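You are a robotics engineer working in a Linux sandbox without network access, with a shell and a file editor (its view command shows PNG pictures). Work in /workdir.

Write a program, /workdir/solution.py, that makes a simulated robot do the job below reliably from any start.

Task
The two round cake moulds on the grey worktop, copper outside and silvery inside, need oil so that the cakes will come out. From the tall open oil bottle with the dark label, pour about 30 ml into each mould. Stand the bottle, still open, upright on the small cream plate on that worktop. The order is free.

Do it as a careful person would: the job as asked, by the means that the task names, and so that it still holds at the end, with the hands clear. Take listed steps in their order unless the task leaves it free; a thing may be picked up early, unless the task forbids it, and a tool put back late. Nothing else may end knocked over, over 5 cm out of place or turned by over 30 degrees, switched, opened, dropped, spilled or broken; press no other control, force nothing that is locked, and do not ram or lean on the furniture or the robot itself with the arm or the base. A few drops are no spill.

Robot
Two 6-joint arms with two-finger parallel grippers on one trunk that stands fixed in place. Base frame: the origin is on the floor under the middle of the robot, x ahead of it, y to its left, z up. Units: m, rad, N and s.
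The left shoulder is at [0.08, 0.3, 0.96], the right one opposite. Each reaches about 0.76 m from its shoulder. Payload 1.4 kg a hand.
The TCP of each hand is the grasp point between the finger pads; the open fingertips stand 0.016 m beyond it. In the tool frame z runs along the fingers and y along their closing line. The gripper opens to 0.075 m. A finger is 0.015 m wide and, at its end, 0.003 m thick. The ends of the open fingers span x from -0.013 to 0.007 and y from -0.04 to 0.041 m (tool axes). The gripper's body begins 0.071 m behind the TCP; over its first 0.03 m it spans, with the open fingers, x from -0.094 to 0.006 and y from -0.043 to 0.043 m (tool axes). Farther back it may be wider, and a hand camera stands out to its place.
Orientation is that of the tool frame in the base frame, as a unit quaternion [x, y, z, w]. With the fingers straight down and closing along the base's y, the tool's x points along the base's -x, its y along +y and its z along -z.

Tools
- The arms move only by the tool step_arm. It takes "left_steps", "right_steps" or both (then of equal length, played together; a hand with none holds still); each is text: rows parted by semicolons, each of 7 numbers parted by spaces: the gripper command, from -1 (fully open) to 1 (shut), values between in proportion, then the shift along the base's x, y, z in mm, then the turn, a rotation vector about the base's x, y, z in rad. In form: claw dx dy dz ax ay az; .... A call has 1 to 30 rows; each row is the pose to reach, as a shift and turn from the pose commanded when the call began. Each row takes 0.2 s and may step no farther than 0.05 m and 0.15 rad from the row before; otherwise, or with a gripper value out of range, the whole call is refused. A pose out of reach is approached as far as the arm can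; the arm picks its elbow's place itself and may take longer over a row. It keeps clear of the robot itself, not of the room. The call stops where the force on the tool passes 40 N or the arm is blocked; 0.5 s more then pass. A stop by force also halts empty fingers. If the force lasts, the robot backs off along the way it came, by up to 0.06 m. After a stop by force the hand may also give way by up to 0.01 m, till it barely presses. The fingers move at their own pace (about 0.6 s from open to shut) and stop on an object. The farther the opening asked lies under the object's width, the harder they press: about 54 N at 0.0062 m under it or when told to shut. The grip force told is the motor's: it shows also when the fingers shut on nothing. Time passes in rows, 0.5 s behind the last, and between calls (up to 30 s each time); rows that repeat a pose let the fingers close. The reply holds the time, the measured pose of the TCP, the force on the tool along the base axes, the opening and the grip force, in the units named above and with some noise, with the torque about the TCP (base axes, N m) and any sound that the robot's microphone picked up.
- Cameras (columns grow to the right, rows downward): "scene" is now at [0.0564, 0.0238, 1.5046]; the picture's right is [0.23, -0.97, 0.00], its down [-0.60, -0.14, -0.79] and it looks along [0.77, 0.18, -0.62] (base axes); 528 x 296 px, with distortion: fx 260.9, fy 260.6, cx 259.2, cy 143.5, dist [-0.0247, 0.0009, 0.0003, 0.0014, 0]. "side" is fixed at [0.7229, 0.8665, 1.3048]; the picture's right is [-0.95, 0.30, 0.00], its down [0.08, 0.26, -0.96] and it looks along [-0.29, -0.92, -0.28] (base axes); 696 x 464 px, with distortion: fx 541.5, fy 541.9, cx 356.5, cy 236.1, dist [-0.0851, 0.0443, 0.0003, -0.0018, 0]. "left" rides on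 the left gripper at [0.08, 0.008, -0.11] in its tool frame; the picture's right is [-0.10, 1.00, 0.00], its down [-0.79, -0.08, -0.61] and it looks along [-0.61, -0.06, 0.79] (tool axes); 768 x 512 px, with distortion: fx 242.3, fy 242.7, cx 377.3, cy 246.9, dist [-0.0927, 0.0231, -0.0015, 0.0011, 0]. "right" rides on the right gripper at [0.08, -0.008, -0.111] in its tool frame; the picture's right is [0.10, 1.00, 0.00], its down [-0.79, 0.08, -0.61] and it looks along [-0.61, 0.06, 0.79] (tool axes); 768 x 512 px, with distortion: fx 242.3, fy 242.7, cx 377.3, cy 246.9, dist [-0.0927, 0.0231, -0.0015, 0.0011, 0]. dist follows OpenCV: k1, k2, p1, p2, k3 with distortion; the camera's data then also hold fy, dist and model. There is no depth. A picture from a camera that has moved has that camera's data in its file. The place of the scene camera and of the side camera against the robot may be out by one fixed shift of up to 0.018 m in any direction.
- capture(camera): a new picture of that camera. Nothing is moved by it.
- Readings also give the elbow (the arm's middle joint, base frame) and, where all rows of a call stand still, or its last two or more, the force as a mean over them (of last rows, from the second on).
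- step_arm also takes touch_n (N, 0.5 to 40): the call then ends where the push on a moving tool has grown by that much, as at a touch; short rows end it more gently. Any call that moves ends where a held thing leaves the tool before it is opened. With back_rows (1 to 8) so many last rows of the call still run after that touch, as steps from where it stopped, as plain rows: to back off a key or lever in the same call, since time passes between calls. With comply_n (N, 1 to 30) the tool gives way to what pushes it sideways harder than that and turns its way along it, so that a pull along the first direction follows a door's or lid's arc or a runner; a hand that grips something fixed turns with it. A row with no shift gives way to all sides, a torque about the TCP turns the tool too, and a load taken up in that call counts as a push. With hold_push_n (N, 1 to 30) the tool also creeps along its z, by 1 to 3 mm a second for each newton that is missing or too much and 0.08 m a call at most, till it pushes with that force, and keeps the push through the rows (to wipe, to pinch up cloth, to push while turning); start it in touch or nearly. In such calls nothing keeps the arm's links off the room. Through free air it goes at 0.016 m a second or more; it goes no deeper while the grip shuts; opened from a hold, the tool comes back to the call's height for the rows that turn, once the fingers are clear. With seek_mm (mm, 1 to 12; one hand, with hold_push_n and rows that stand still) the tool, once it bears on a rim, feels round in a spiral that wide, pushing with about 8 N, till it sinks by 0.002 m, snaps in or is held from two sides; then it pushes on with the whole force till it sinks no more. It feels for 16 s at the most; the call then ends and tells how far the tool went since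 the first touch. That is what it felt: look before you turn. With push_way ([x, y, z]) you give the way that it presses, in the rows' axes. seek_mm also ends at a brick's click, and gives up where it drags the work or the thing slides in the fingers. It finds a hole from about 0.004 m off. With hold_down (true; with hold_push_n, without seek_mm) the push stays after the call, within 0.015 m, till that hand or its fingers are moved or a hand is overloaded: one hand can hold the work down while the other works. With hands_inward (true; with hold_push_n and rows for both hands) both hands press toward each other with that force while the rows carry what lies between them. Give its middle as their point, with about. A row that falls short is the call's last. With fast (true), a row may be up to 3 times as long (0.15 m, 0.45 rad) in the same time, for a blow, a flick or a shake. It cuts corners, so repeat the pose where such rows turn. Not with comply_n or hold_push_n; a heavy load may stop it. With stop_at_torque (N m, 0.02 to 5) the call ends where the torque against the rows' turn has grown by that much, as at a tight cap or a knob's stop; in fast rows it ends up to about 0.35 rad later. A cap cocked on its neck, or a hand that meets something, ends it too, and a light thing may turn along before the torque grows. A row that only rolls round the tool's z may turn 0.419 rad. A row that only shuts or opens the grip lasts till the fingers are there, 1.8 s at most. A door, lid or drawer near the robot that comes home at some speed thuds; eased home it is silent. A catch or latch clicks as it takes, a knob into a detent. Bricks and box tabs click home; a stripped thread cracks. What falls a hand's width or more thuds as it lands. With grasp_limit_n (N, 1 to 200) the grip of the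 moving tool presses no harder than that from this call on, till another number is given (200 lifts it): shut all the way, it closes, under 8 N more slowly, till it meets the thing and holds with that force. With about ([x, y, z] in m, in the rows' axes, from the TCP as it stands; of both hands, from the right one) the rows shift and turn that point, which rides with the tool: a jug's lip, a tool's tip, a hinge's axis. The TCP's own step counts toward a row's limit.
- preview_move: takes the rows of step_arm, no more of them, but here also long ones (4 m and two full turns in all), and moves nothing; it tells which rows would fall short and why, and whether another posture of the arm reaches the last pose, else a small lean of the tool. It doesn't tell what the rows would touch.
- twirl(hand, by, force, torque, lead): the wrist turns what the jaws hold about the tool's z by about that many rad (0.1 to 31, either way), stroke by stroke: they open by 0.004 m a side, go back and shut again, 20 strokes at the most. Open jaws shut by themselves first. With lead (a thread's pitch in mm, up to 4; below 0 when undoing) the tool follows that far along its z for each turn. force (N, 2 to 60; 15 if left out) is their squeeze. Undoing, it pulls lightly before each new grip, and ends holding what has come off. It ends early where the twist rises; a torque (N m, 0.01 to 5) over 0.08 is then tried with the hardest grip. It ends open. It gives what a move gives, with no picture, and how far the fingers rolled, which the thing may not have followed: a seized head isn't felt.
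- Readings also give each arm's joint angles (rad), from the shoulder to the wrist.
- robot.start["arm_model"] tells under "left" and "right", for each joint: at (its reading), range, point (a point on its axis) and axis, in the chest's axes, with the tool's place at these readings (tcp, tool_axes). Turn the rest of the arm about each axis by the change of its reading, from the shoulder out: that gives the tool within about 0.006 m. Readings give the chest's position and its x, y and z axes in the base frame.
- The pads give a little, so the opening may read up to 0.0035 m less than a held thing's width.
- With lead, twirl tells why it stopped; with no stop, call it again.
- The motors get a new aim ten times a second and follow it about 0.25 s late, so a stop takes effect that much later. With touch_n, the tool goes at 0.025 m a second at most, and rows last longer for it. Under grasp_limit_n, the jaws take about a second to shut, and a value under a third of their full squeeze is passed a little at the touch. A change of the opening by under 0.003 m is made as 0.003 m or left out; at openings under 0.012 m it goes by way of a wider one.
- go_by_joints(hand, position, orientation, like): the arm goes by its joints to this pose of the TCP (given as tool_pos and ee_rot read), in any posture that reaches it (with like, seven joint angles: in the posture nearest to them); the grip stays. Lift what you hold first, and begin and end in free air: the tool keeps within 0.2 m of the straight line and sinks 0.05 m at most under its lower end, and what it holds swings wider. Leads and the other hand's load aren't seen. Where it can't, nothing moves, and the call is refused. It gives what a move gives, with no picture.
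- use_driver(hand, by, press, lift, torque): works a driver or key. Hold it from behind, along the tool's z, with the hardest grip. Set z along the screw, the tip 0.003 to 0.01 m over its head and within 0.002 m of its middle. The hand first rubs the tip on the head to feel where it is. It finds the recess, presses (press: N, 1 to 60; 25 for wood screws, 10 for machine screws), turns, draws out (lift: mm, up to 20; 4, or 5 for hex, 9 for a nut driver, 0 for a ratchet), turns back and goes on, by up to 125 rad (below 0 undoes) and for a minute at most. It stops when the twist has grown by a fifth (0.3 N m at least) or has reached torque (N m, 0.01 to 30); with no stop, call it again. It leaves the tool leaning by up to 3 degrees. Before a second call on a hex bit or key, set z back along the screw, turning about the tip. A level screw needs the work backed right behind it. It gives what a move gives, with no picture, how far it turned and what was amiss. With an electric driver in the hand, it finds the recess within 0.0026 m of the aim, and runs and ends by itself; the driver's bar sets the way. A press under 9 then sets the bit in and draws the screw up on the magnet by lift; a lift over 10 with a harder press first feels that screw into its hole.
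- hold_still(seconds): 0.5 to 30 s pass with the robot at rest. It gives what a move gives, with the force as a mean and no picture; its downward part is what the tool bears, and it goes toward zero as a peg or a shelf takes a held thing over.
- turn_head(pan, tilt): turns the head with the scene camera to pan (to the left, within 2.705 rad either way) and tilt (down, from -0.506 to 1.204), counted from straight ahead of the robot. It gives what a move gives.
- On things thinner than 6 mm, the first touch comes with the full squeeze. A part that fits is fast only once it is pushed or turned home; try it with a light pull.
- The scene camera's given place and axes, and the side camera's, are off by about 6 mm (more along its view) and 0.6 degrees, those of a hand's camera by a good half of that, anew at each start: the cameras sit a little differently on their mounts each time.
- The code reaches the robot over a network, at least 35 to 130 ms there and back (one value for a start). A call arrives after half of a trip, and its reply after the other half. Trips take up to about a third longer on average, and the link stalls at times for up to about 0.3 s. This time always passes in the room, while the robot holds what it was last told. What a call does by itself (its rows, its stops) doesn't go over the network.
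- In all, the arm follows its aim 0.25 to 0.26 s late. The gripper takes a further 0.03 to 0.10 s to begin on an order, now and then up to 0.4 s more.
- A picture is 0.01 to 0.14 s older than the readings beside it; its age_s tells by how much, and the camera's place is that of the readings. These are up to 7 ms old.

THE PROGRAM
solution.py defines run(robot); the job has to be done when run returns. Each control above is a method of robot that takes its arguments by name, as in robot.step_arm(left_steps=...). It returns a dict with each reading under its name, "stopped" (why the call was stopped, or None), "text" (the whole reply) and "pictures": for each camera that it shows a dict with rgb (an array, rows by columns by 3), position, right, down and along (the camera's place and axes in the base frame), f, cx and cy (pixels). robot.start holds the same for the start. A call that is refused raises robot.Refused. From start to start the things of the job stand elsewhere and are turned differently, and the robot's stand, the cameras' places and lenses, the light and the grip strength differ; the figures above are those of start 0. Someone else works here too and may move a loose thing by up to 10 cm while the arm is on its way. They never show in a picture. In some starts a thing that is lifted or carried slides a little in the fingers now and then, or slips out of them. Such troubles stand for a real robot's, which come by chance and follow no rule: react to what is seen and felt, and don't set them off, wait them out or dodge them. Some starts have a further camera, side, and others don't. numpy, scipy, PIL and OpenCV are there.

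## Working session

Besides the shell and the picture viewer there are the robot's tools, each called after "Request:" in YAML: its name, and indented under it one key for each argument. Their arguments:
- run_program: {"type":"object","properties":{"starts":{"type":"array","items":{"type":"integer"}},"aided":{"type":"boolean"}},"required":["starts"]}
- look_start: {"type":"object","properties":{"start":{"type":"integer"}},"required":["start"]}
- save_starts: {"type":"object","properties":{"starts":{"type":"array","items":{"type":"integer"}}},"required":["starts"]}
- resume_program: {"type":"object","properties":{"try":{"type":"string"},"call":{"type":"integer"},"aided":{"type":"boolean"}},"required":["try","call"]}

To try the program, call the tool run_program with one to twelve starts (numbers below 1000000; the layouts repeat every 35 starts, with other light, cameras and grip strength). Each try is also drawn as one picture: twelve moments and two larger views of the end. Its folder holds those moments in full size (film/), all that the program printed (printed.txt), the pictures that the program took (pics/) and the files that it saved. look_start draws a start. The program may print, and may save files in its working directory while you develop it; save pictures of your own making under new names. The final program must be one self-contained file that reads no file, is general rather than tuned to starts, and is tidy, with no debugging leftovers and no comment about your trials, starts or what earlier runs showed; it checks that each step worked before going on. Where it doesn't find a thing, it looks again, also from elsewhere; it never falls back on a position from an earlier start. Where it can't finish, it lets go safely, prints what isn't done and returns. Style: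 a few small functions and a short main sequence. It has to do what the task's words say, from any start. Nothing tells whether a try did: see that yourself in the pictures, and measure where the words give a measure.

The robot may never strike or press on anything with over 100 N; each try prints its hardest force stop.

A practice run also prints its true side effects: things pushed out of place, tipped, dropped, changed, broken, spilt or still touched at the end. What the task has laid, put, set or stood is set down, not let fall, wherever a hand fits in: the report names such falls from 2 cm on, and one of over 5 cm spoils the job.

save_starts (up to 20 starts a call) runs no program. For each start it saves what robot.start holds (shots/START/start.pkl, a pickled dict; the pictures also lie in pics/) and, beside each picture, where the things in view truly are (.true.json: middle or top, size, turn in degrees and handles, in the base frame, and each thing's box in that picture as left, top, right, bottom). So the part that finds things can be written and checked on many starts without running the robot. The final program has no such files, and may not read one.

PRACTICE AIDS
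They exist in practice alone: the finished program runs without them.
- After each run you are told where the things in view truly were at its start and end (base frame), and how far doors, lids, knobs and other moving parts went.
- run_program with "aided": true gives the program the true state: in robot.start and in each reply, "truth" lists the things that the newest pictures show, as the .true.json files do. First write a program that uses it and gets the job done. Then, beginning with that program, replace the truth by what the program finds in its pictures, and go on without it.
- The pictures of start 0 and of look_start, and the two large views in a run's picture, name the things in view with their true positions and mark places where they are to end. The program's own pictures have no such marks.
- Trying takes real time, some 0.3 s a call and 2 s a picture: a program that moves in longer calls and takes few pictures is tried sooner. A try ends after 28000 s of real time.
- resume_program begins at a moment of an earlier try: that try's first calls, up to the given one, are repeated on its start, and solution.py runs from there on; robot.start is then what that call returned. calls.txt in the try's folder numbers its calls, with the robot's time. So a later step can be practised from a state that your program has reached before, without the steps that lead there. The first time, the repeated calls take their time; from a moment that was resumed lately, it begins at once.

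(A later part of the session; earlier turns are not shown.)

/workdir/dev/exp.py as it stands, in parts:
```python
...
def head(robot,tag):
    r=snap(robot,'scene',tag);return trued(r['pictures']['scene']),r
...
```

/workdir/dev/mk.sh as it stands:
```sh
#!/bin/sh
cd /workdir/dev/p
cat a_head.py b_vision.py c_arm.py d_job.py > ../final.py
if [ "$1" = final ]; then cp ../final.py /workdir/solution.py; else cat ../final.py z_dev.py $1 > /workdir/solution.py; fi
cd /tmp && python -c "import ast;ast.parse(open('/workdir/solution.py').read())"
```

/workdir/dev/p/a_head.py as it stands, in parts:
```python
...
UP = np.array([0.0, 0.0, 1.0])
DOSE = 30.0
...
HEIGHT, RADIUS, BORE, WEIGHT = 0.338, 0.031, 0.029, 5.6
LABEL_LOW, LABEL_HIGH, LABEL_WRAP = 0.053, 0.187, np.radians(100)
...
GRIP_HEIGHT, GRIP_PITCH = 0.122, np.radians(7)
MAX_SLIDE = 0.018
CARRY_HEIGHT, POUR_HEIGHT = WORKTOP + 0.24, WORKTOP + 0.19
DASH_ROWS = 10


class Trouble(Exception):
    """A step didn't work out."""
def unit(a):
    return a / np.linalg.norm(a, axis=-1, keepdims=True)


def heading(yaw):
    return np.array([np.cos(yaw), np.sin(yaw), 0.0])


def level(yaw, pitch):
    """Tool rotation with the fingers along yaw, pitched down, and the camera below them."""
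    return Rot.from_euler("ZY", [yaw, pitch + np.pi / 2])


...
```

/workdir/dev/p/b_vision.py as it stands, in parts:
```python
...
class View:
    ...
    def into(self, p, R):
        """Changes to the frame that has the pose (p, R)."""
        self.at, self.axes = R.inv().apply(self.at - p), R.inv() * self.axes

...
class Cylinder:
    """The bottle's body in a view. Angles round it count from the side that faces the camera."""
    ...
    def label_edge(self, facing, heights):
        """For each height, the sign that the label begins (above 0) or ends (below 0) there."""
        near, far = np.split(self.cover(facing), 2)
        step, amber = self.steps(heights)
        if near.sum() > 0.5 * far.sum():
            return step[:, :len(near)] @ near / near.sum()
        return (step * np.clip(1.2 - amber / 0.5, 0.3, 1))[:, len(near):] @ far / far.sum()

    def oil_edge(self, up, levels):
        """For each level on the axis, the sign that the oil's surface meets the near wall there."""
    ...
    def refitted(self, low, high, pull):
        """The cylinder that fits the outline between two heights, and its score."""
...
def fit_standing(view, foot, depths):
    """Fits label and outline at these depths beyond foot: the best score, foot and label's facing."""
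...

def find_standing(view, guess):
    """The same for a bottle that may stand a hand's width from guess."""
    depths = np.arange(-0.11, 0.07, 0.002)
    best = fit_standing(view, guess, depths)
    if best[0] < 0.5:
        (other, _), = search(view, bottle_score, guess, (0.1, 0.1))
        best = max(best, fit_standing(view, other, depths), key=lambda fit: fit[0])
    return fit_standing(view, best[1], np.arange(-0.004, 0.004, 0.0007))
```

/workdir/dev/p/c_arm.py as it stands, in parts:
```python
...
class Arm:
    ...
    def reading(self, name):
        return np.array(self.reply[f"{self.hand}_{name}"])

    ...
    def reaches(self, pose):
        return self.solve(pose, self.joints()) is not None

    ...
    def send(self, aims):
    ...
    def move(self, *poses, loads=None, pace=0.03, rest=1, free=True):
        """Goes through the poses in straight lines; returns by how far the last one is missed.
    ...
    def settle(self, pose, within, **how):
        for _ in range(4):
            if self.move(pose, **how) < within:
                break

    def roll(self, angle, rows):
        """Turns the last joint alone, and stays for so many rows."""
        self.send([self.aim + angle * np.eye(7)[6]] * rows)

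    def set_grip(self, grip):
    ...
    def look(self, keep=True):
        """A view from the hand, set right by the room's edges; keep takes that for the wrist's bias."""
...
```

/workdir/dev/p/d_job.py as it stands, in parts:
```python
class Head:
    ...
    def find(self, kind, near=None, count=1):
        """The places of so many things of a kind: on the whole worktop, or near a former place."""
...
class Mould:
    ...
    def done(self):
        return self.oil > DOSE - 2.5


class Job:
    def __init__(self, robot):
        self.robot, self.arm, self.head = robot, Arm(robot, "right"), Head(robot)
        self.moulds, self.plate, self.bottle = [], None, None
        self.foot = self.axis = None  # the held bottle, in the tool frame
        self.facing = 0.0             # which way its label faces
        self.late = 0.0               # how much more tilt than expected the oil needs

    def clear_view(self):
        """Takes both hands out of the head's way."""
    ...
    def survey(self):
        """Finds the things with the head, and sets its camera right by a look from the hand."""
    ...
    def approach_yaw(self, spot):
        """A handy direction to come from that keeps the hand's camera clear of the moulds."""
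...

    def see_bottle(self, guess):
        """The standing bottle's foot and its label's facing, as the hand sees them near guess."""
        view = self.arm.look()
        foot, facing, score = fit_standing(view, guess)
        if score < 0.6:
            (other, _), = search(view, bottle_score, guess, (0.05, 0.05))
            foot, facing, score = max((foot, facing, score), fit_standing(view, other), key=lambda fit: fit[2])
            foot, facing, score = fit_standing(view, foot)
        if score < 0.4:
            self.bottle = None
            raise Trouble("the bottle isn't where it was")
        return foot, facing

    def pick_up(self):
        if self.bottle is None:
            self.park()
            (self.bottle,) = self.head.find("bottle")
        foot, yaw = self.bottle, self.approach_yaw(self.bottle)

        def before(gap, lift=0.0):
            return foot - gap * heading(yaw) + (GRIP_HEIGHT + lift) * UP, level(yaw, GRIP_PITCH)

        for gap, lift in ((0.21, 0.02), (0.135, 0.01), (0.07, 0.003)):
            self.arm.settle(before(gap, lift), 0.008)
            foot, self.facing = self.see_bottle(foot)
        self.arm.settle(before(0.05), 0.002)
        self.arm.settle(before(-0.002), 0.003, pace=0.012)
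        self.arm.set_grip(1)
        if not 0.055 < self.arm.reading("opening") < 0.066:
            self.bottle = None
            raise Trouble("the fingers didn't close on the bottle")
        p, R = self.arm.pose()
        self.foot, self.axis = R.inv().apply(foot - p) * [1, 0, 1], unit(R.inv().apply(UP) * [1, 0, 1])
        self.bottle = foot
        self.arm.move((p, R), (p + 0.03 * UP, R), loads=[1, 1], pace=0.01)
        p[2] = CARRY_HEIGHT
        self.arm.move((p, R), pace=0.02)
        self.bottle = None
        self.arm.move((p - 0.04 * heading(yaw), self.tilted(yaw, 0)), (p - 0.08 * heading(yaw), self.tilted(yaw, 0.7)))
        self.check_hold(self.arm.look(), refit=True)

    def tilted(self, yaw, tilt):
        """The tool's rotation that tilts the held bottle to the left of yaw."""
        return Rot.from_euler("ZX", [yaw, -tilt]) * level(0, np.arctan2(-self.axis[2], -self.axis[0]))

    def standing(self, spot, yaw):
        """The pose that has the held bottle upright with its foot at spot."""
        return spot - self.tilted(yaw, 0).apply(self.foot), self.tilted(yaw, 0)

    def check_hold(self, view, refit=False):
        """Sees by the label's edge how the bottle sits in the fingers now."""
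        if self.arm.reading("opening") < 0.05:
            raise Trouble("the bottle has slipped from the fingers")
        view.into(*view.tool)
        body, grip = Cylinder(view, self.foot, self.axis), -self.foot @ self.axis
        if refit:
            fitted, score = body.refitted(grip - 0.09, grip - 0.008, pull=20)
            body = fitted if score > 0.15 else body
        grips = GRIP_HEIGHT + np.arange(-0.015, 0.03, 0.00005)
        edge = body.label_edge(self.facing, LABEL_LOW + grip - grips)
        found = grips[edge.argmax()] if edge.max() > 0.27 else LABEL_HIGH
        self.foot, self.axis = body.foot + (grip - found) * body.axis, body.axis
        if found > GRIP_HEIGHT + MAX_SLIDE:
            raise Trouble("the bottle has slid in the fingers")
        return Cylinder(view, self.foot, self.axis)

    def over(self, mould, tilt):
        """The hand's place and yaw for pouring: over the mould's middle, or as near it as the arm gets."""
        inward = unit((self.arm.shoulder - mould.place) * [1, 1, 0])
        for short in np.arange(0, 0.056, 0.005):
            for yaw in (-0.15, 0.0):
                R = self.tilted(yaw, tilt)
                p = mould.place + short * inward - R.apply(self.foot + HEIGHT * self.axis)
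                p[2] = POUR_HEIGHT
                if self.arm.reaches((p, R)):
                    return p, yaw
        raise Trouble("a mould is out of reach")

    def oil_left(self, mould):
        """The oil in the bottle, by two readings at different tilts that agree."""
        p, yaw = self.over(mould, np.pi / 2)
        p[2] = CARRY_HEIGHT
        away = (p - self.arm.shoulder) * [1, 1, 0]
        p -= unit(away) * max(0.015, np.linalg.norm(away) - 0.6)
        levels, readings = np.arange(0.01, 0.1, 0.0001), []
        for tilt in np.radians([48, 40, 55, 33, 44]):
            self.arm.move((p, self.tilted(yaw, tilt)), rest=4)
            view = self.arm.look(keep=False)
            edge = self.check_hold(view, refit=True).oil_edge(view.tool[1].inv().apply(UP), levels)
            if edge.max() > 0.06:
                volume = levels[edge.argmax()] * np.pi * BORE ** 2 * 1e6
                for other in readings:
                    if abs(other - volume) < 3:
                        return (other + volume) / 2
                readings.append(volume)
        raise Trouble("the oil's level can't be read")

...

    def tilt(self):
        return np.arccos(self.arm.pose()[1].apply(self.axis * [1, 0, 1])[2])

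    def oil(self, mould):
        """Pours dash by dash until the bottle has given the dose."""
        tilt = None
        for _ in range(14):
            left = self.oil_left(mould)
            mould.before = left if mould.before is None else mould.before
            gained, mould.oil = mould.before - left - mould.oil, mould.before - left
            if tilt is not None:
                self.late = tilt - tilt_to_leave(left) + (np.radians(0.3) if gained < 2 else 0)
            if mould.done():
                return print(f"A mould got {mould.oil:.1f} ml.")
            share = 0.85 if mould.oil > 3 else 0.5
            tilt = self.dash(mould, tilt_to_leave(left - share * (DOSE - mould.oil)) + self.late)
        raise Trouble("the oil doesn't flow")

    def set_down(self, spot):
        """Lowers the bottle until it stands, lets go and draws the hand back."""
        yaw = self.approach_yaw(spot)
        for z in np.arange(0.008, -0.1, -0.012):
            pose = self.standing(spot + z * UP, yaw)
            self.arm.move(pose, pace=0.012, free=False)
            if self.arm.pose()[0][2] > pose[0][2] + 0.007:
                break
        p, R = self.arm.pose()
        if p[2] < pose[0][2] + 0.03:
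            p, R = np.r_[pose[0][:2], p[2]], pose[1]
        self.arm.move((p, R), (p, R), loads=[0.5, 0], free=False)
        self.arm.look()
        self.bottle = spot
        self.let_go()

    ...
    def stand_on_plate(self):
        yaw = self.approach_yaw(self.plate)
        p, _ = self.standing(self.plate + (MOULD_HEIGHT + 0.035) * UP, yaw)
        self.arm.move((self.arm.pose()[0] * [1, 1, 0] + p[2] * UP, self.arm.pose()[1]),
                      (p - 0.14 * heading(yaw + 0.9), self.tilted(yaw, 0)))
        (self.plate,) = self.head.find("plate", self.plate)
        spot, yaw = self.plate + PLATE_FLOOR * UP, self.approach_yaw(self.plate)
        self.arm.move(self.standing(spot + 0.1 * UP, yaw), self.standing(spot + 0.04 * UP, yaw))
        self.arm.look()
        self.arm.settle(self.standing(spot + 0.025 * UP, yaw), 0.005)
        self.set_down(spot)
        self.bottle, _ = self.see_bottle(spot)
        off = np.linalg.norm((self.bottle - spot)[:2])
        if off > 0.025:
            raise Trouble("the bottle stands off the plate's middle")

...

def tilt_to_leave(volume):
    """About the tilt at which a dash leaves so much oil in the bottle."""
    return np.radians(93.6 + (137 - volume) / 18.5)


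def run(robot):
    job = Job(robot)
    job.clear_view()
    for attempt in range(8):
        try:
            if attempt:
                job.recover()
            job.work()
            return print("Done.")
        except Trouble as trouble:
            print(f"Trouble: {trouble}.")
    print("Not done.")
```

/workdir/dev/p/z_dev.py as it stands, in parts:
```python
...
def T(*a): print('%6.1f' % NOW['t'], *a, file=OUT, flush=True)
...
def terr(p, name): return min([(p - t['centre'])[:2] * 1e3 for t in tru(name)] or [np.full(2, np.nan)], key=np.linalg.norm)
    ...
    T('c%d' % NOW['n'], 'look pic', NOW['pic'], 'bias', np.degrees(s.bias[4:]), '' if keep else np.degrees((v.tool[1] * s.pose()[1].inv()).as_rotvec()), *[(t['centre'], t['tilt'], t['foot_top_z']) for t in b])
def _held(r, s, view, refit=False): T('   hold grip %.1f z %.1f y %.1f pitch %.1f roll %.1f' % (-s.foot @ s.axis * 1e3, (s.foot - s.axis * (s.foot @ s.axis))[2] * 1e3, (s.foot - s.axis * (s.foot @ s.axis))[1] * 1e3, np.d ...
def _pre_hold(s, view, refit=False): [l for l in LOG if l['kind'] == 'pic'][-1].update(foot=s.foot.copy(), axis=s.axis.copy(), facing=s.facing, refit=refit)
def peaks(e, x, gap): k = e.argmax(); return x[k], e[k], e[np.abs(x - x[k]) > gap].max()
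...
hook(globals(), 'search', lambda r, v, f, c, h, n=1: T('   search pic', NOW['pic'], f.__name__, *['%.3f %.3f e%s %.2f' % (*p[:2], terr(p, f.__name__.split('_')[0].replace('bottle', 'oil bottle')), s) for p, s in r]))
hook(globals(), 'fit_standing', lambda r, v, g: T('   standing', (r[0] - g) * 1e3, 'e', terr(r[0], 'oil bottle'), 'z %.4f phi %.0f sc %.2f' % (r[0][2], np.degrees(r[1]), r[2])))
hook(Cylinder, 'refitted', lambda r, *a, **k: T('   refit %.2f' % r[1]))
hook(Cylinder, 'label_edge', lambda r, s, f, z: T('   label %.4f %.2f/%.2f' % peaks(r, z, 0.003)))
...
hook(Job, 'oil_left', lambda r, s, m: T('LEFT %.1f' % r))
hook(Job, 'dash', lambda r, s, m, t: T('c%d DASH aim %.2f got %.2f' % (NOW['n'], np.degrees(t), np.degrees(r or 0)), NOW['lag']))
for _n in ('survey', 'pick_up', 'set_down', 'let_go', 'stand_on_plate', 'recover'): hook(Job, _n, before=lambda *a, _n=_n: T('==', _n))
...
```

```bash
cd /workdir/dev/p; python - <<'E'
s=open('b_vision.py').read()
s=s[:s.index('def find_standing')]
open('b_vision.py','w').write(s)
s=open('d_job.py').read()
old=s[s.index('    def see_bottle'):s.index('    def pick_up')]
new='''    def see_bottle(self):
        """Refines the standing bottle's place by a look from the hand."""
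        view, guess = self.arm.look(), self.bottle
        _, foot, _ = fit_standing(view, guess, np.arange(-0.11, 0.07, 0.002))
        score, foot, self.facing = fit_standing(view, foot, np.arange(-0.004, 0.004, 0.0007))
        moved = np.linalg.norm((foot - guess)[:2]) > 0.03
        self.bottle = foot if score > (0.5 if moved else 0.3) else None
        if moved or self.bottle is None:
            raise Trouble("the bottle isn't where it was")

'''
s=s.replace(old,new)
s=s.replace('''        foot, yaw = self.bottle, self.approach_yaw(self.bottle)
''','''        yaw = self.approach_yaw(self.bottle)
''').replace("return foot - gap * heading(yaw)","return self.bottle - gap * heading(yaw)")
s=s.replace('''((0.21, 0.02), (0.135, 0.01), (0.07, 0.003)):
            self.arm.settle(before(gap, lift), 0.008)
            foot, self.facing = self.see_bottle(foot)
        self.arm.settle(before(0.05), 0.002)
        self.arm.settle(before(-0.002), 0.003, pace=0.012)
''','''((0.21, 0.02), (0.13, 0.01), (0.06, 0.003)):
            self.arm.settle(before(gap, lift), 0.008)
            self.see_bottle()
        self.arm.settle(before(0.05), 0.0025)
        self.arm.settle(before(0.002), 0.004, pace=0.012)
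''')
s=s.replace('''R.inv().apply(foot - p) * [1, 0, 1], unit(R.inv().apply(UP) * [1, 0, 1])
        self.bottle = foot
''','''R.inv().apply(self.bottle - p) * [1, 0, 1], unit(R.inv().apply(UP) * [1, 0, 1])
        self.fits = []
''')
s=s.replace("self.check_hold(self.arm.look(), refit=True)","self.check_hold(self.arm.look())")
old=s[s.index('    def tilted'):s.index('    def standing')]
new='''    def tilted(self, yaw, tilt, lean=0.0):
        """The tool's rotation that tilts the held bottle to the left of yaw, and leans it away."""
        return Rot.from_euler("ZYX", [yaw, lean, -tilt]) * level(0, np.arctan2(-self.axis[2], -self.axis[0]))

'''
s=s.replace(old,new)
old=s[s.index('    def check_hold'):s.index('    def over')]
new='''    def check_hold(self, view):
        """Sees by its outline and the label's edge how the bottle sits in the fingers now."""
        if self.arm.reading("opening") < 0.05:
            raise Trouble("the bottle has slipped from the fingers")
        view.into(*view.tool)
        grip = -self.foot @ self.axis
        fitted = Cylinder(view, self.foot, self.axis).refitted(grip - 0.09, grip - 0.008, pull=20)[0]
        self.fits.append([fitted.foot - fitted.axis * (fitted.foot @ fitted.axis), fitted.axis])
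        middle, axis = np.median(self.fits[-7:], 0)
        self.axis, grips = unit(axis), GRIP_HEIGHT + np.arange(-0.015, 0.03, 0.00005)
        edge = Cylinder(view, middle, self.axis).label_edge(self.facing, LABEL_LOW - grips)
        grip = grips[edge.argmax()] if edge.max() > 0.27 else LABEL_HIGH
        self.foot = middle - grip * self.axis
        if grip > GRIP_HEIGHT + MAX_SLIDE:
            raise Trouble("the bottle has slid in the fingers")
        return Cylinder(view, self.foot, self.axis)

'''
s=s.replace(old,new)
old=s[s.index('    def oil_left'):s.index('    def tilt(self)')]
new='''    def read_level(self, mould, tilt):
        """One reading of the oil in the bottle, with the camera just under the level last seen."""
        below = -self.foot @ self.axis - 0.063 - self.left / ML_PER_M
        p, yaw = self.over(mould, np.pi / 2)
        p[2], R = CARRY_HEIGHT, self.tilted(yaw, tilt, np.clip(-below * np.cos(tilt) / 0.11 - 0.04, -0.3, 0))
        for _ in range(12):
            p += 0.015 * unit((self.arm.shoulder - p) * [1, 1, 0])
            if self.arm.reaches((p + 0.01 * unit(p - self.arm.shoulder), R)):
                break
        self.arm.move((p, R), rest=4)
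        view, levels = self.arm.look(keep=False), np.arange(0.01, 0.1, 0.0001)
        edge = self.check_hold(view).oil_edge(view.tool[1].inv().apply(UP), levels)
        return levels[edge.argmax()] * ML_PER_M if edge.max() > 0.06 else None

    def oil_left(self, mould):
        """The oil in the bottle, by two readings at different tilts that agree."""
        readings = []
        for tilt in np.radians([48, 40, 55, 33, 44]):
            volume = self.read_level(mould, tilt)
            if volume is not None:
                for other in readings:
                    if abs(other - volume) < 3:
                        self.left = (other + volume) / 2
                        return self.left
                readings.append(volume)
                self.left = min(self.left, volume)
        raise Trouble("the oil's level can't be read")

    def dash(self, mould, tilt):
        """Tips the bottle over the mould for a moment, unless the mould has moved."""
        ready = tilt - np.radians(7)
        p, yaw = self.over(mould, ready)
        self.arm.move((p, self.tilted(yaw, ready)))
        if mould.oil == 0:
            self.arm.look()
        self.arm.settle((p, self.tilted(yaw, ready)), 0.006)
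        former, (mould.place,) = mould.place, self.head.find("mould", mould.place)
        if np.linalg.norm(mould.place - former) > 0.01:
            return False
        self.arm.roll([self.tilt() - tilt + np.radians(4.5)] * 3)
        self.arm.roll([self.tilt() - tilt] * DASH_ROWS + [np.radians(5)])
        return True

'''
s=s.replace(old,new)
s=s.replace('''        self.bottle, _ = self.see_bottle(spot)
''','''        self.see_bottle()
''')
s=s.replace('''        self.late = 0.0 ''','''        self.fits = []                # how it was seen to sit there
        self.left = 130.0             # the oil in it
        self.late = 0.0 ''')
old=s[s.index('    def oil(self'):s.index('    def set_down')]
new='''    def oil(self, mould):
        """Pours dash by dash until the bottle has given the dose."""
        left = self.oil_left(mould)
        mould.before = left if mould.before is None else mould.before
        for _ in range(10):
            mould.oil = mould.before - left
            if mould.done():
                return print(f"A mould got {mould.oil:.1f} ml.")
            tilt = tilt_to_pour(left, 0.92 * (DOSE - mould.oil) if mould.oil > 3 else 13) + self.late
            if self.dash(mould, tilt):
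                self.left = left - 10
                before, left = left, self.oil_left(mould)
                self.late = tilt - tilt_to_pour(before, max(before - left - 1, 0) + 1)
            else:
                left = self.oil_left(mould)
        raise Trouble("the oil doesn't flow")

'''
s=s.replace(old,new)
old=s[s.index('def tilt_to_leave'):s.index('def run(')]
new='''def tilt_to_pour(left, wanted):
    """About the tilt at which a dash pours so much, with so much left in the bottle."""
    return np.radians(92.5 + 0.035 * (137 - left + wanted / 2) + (wanted / 6) ** (2 / 3))


'''
s=s.replace(old,new)
open('d_job.py','w').write(s)
s=open('c_arm.py').read()
s=s.replace('''    def roll(self, angle, rows):
        """Turns the last joint alone, and stays for so many rows."""
        self.send([self.aim + angle * np.eye(7)[6]] * rows)
''','''    def roll(self, angles):
        """Turns the last joint alone, to these angles from where it is, a row for each."""
        self.send(self.aim + np.outer(angles, np.eye(7)[6]))
''')
open('c_arm.py','w').write(s)
s=open('a_head.py').read()
s=s.replace("DASH_ROWS = 10\n","DASH_ROWS = 13\nML_PER_M = np.pi * BORE ** 2 * 1e6\n")
open('a_head.py','w').write(s)
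s=open('z_dev.py').read()
s=s.replace("def _held(r, s, view, refit=False)","def _held(r, s, view)").replace("def _pre_hold(s, view, refit=False)","def _pre_hold(s, view)").replace(", refit=refit)",")")
s=s.replace("""lambda r, v, g: T('   standing', (r[0] - g) * 1e3, 'e', terr(r[0], 'oil bottle'), 'z %.4f phi %.0f sc %.2f' % (r[0][2], np.degrees(r[1]), r[2])))""","""lambda r, v, g, d: len(d) < 30 and T('   standing e', terr(r[1], 'oil bottle'), 'z %.4f phi %.0f sc %.2f' % (r[1][2], np.degrees(r[2]), r[0])))""")
s=s.replace("""T('c%d DASH aim %.2f got %.2f' % (NOW['n'], np.degrees(t), np.degrees(r or 0)), NOW['lag']))""","""T('c%d DASH aim %.2f' % (NOW['n'], np.degrees(t)), r, NOW['lag']))""")
s=s.replace("""T('   refit %.2f' % r[1]))""","""T('   refit %.2f' % r[1], (r[0].foot - r[0].axis * (r[0].foot @ r[0].axis))[1:] * 1e3, np.degrees(-r[0].axis[1:])))""")
open('z_dev.py','w').write(s)
E
cat > e1.py <<'E'
def experiment(robot):
    job = Job(robot); job.clear_view(); job.survey(); job.pick_up()
    m = Mould(job.moulds[0].place + [0, -0.15, 0]); m.place[0] = 0.56
    job.head.find = lambda kind, near: [near]
    V = [job.oil_left(m)]
    try:
        for w in (12, 5, 20, 2, 12, 20):
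            t = tilt_to_pour(V[-1], w); job.dash(m, t); job.left -= w; m.oil = 1; V.append(job.oil_left(m))
            print('%.2f/%d:%.1f>%.1f' % (np.degrees(t), w, V[-2], V[-1]), end=' ')
            if V[-1] < 68: break
    except Trouble as e: print(e)
    print('total %.1f' % (V[0] - V[-1]))
E
sh ../mk.sh e1.py
cat > ../tg.sh <<'E'
#!/bin/sh
# compact gauge trace
grep -v 'move [rl]' /workdir/runs/$1/trace.txt | cut -c1-130 | awk '/look pic/{L=$2" p"$5;next} /refit|label/{L=L substr($0,9);next} /hold grip/{H=$4;next} / oil [0-9]/{print L,"g",H,substr($0,10);next} {print}' | sed 's/  */ /g'
E
```

```text
(no output)
```

Request:
run_program:
  starts: [10,3,29]
  aided: true

```text
start 10: the program ran to its end; ended at 153 s after 78 calls; force stops 0; side effects: oil bottle tipped; spilled 85 ml or g; oil bottle is still touched; something was spilt; picture: runs/015_start10/film.png
truly, at the start (base frame, m): oil bottle middle [0.577, -0.032, 1.059], turned 81.0 degrees; copper cake mould middle [0.595, 0.284, 0.931], turned -5.0 degrees; copper cake mould middle [0.57, 0.1, 0.931], turned -90.0 degrees; dessert plate middle [0.561, -0.19, 0.901], turned 83.0 degrees; cutlery drawer middle [0.656, 0.292, 0.753], slid to 0.0 (shut 0.0, open 0.359); lid middle [0.5, -0.02, 0.898], turned -90.0 degrees; utensil drawer middle [0.656, -0.111, 0.753], slid to 0.0 (shut 0.0, open 0.359); lamp button middle [0.765, 0.275, 0.908], slid to -0.0 (shut 0.0, open 0.004); oven temperature dial middle [0.479, 0.65, 0.764], turned to 0.0 degrees (shut 0.0, open 260.0); tea towel middle [0.696, -0.307, 1.126], its own corners [[0.659, -0.353, 0.891], [0.601, -0.353, 0.951], [0.693, -0.303, 1.495], [0.661, -0.241, 1.111]], 8% lying open; battery table lamp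 middle [0.809, 0.275, 1.036], turned -90.0 degrees
truly, at the end (base frame, m): oil bottle middle [0.515, -0.224, 1.149], turned 41.0 degrees; copper cake mould middle [0.595, 0.284, 0.931], turned -5.0 degrees; copper cake mould middle [0.57, 0.1, 0.931], turned -90.0 degrees; dessert plate middle [0.561, -0.19, 0.901], turned 83.0 degrees; tea towel middle [0.696, -0.307, 1.126], its own corners [[0.659, -0.353, 0.891], [0.601, -0.353, 0.951], [0.693, -0.303, 1.495], [0.661, -0.241, 1.111]], 8% lying open; lid middle [0.5, -0.02, 0.898], turned -90.0 degrees; oven temperature dial middle [0.479, 0.65, 0.764], turned to 0.0 degrees (shut 0.0, open 260.0); mug middle [0.856, -0.173, 0.942], turned -70.0 degrees; kitchen roll middle [0.75, 0.035, 1.002], turned -90.0 degrees; utensil drawer middle [0.656, -0.111, 0.753], slid to 0.0 (shut 0.0, open 0.359); bottle stopper middle [0.825, -0.05, 0.909], turned -90.0 degrees; dark tray middle [0.88, -0.14, 0.898], turned -90.0 degrees
truly, parts that move: cutlery drawer slides from 0 (shut) to 359 (open) mm: 0 at the start, 0 to 0 on the way, 0 at the end; utensil drawer slides from 0 (shut) to 359 (open) mm: 0 at the start, 0 to 0 on the way, 0 at the end; lamp button slides from 0 (shut) to 4 (open) mm: -0 at the start, -0 to -0 on the way, -0 at the end; oven temperature dial turns from 0 (shut) to 260 (open) degrees: 0 at the start, 0 to 0 on the way, 0 at the end
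93.83/12:150.3>124.0 93.93/5:124.0>117.8 95.75/20:117.8>89.4 94.68/2:89.4>87.6 96.03/12:87.6>78.6 97.13/20:78.6>63.8 total 86.5

start 3: the program ran to its end; ended at 95 s after 50 calls; force stops 0; side effects: oil bottle tipped; spilled 46 ml or g; oil bottle is still touched; something was spilt; picture: runs/015_start3/film.png
truly, at the start (base frame, m): oil bottle middle [0.63, 0.01, 1.059], turned -90.0 degrees; copper cake mould middle [0.59, 0.33, 0.931], turned -90.0 degrees; copper cake mould middle [0.57, 0.15, 0.931], turned -90.0 degrees; dessert plate middle [0.546, -0.164, 0.901], turned -121.0 degrees; lid middle [0.5, 0.03, 0.898], turned -90.0 degrees; cutlery drawer middle [0.656, 0.342, 0.753], slid to 0.0 (shut 0.0, open 0.359); utensil drawer middle [0.656, -0.061, 0.753], slid to 0.0 (shut 0.0, open 0.359); tea towel middle [0.696, -0.257, 1.126], its own corners [[0.659, -0.303, 0.891], [0.601, -0.303, 0.951], [0.693, -0.253, 1.495], [0.661, -0.191, 1.111]], 8% lying open; battery table lamp middle [0.809, 0.325, 1.036], turned -90.0 degrees; kitchen roll middle [0.75, 0.085, 1.002], turned -90.0 degrees; oven temperature dial middle [0.479, 0.7, 0.764], turned to 0.0 degrees (shut 0.0, open 260.0)
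truly, at the end (base frame, m): oil bottle middle [0.508, -0.172, 1.147], turned -133.0 degrees; copper cake mould middle [0.59, 0.33, 0.931], turned -90.0 degrees; copper cake mould middle [0.57, 0.15, 0.931], turned -90.0 degrees; dessert plate middle [0.546, -0.164, 0.901], turned -121.0 degrees; tea towel middle [0.696, -0.257, 1.126], its own corners [[0.659, -0.303, 0.891], [0.601, -0.303, 0.951], [0.693, -0.253, 1.495], [0.661, -0.191, 1.111]], 8% lying open; lid middle [0.5, 0.03, 0.898], turned -90.0 degrees; oven temperature dial middle [0.479, 0.7, 0.764], turned to 0.0 degrees (shut 0.0, open 260.0); kitchen roll middle [0.75, 0.085, 1.002], turned -90.0 degrees; mug middle [0.856, -0.123, 0.942], turned -70.0 degrees; utensil drawer middle [0.656, -0.061, 0.753], slid to 0.0 (shut 0.0, open 0.359); bottle stopper middle [0.825, 0.0, 0.909], turned -90.0 degrees
truly, parts that move: cutlery drawer slides from 0 (shut) to 359 (open) mm: 0 at the start, 0 to 0 on the way, 0 at the end; utensil drawer slides from 0 (shut) to 359 (open) mm: 0 at the start, 0 to 0 on the way, 0 at the end; oven temperature dial turns from 0 (shut) to 260 (open) degrees: 0 at the start, 0 to 0 on the way, 0 at the end
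94.85/12:121.3>102.8 94.67/5:102.8>94.5 the bottle has slid in the fingers
total 26.8

start 29: the program crashed; ended at 20 s after 12 calls; force stops 0; side effects: none; picture: runs/015_start29/film.png
truly, at the start (base frame, m): oil bottle middle [0.71, -0.204, 1.059], turned 104.0 degrees; copper cake mould middle [0.59, 0.18, 0.931], turned -90.0 degrees; copper cake mould middle [0.57, 0.0, 0.931], turned -90.0 degrees; dessert plate middle [0.554, -0.325, 0.901], turned -8.0 degrees; lid middle [0.5, -0.12, 0.898], turned -90.0 degrees; hob four zone key middle [0.504, 0.54, 0.896], slid to -0.0 (shut 0.0, open 0.002); oven temperature dial middle [0.479, 0.55, 0.764], turned to 0.0 degrees (shut 0.0, open 260.0); utensil drawer middle [0.656, -0.211, 0.753], slid to 0.0 (shut 0.0, open 0.359); hob three zone key middle [0.504, 0.58, 0.896], slid to -0.0 (shut 0.0, open 0.002); cutlery drawer middle [0.656, 0.192, 0.753], slid to 0.0 (shut 0.0, open 0.359); hob two zone key middle [0.504, 0.62, 0.896], slid to -0.0 (shut 0.0, open 0.002); lamp button middle [0.765, 0.175, 0.908], slid to -0.0 (shut 0.0, open 0.004); tea towel middle [0.696, -0.407, 1.126], its own corners [[0.659, -0.453, 0.891], [0.601, -0.453, 0.951], [0.693, -0.403, 1.495], [0.661, -0.341, 1.111]], 8% lying open; kitchen roll middle [0.75, -0.065, 1.002], turned -90.0 degrees; battery table lamp middle [0.809, 0.175, 1.036], turned -90.0 degrees
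truly, at the end (base frame, m): oil bottle middle [0.71, -0.204, 1.059], turned 104.0 degrees; copper cake mould middle [0.59, 0.18, 0.931], turned -90.0 degrees; copper cake mould middle [0.57, 0.0, 0.931], turned -90.0 degrees; dessert plate middle [0.554, -0.325, 0.901], turned -8.0 degrees; lid middle [0.5, -0.12, 0.898], turned -90.0 degrees; hob four zone key middle [0.504, 0.54, 0.896], slid to -0.0 (shut 0.0, open 0.002); hob three zone key middle [0.504, 0.58, 0.896], slid to -0.0 (shut 0.0, open 0.002); tea towel middle [0.696, -0.407, 1.126], its own corners [[0.659, -0.453, 0.891], [0.601, -0.453, 0.951], [0.693, -0.403, 1.495], [0.661, -0.341, 1.111]], 8% lying open; kitchen roll middle [0.75, -0.065, 1.002], turned -90.0 degrees; hob two zone key middle [0.504, 0.62, 0.896], slid to -0.0 (shut 0.0, open 0.002); oven temperature dial middle [0.479, 0.55, 0.764], turned to 0.0 degrees (shut 0.0, open 260.0); utensil drawer middle [0.656, -0.211, 0.753], slid to 0.0 (shut 0.0, open 0.359); bottle stopper middle [0.825, -0.15, 0.909], turned -90.0 degrees; mug middle [0.856, -0.273, 0.942], turned -70.0 degrees; dark tray middle [0.88, -0.24, 0.898], turned -90.0 degrees
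truly, parts that move: hob four zone key slides from 0 (shut) to 2 (open) mm: -0 at the start, -0 to -0 on the way, -0 at the end; oven temperature dial turns from 0 (shut) to 260 (open) degrees: 0 at the start, 0 to 0 on the way, 0 at the end; utensil drawer slides from 0 (shut) to 359 (open) mm: 0 at the start, 0 to 0 on the way, 0 at the end; hob three zone key slides from 0 (shut) to 2 (open) mm: -0 at the start, -0 to -0 on the way, -0 at the end; cutlery drawer slides from 0 (shut) to 359 (open) mm: 0 at the start, 0 to 0 on the way, 0 at the end; hob two zone key slides from 0 (shut) to 2 (open) mm: -0 at the start, -0 to -0 on the way, -0 at the end; lamp button slides from 0 (shut) to 4 (open) mm: -0 at the start, -0 to -0 on the way, -0 at the end
Traceback (most recent call last):
  File "solution.py", line 824, in run
    try: (experiment if 'experiment' in globals() else _run)(Spy(robot))
         ~~~~~~~~~~~~~~~~~~~~~~~~~~~~~~~~~~~~~~~~~~~~~~~~~~~^^^^^^^^^^^^
  File "solution.py", line 827, in experiment
    job = Job(robot); job.clear_view(); job.survey(); job.pick_up()
                                                      ~~~~~~~~~~~^^
  File "solution.py", line 791, in g
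    r = f(*a, **k)
  File "solution.py", line 568, in pick_up
    self.see_bottle()
    ~~~~~~~~~~~~~~~^^
  File "solution.py", line 555, in see_bottle
    raise Trouble("the bottle isn't where it was")
<run_path>.Trouble: the bottle isn't where it was
```

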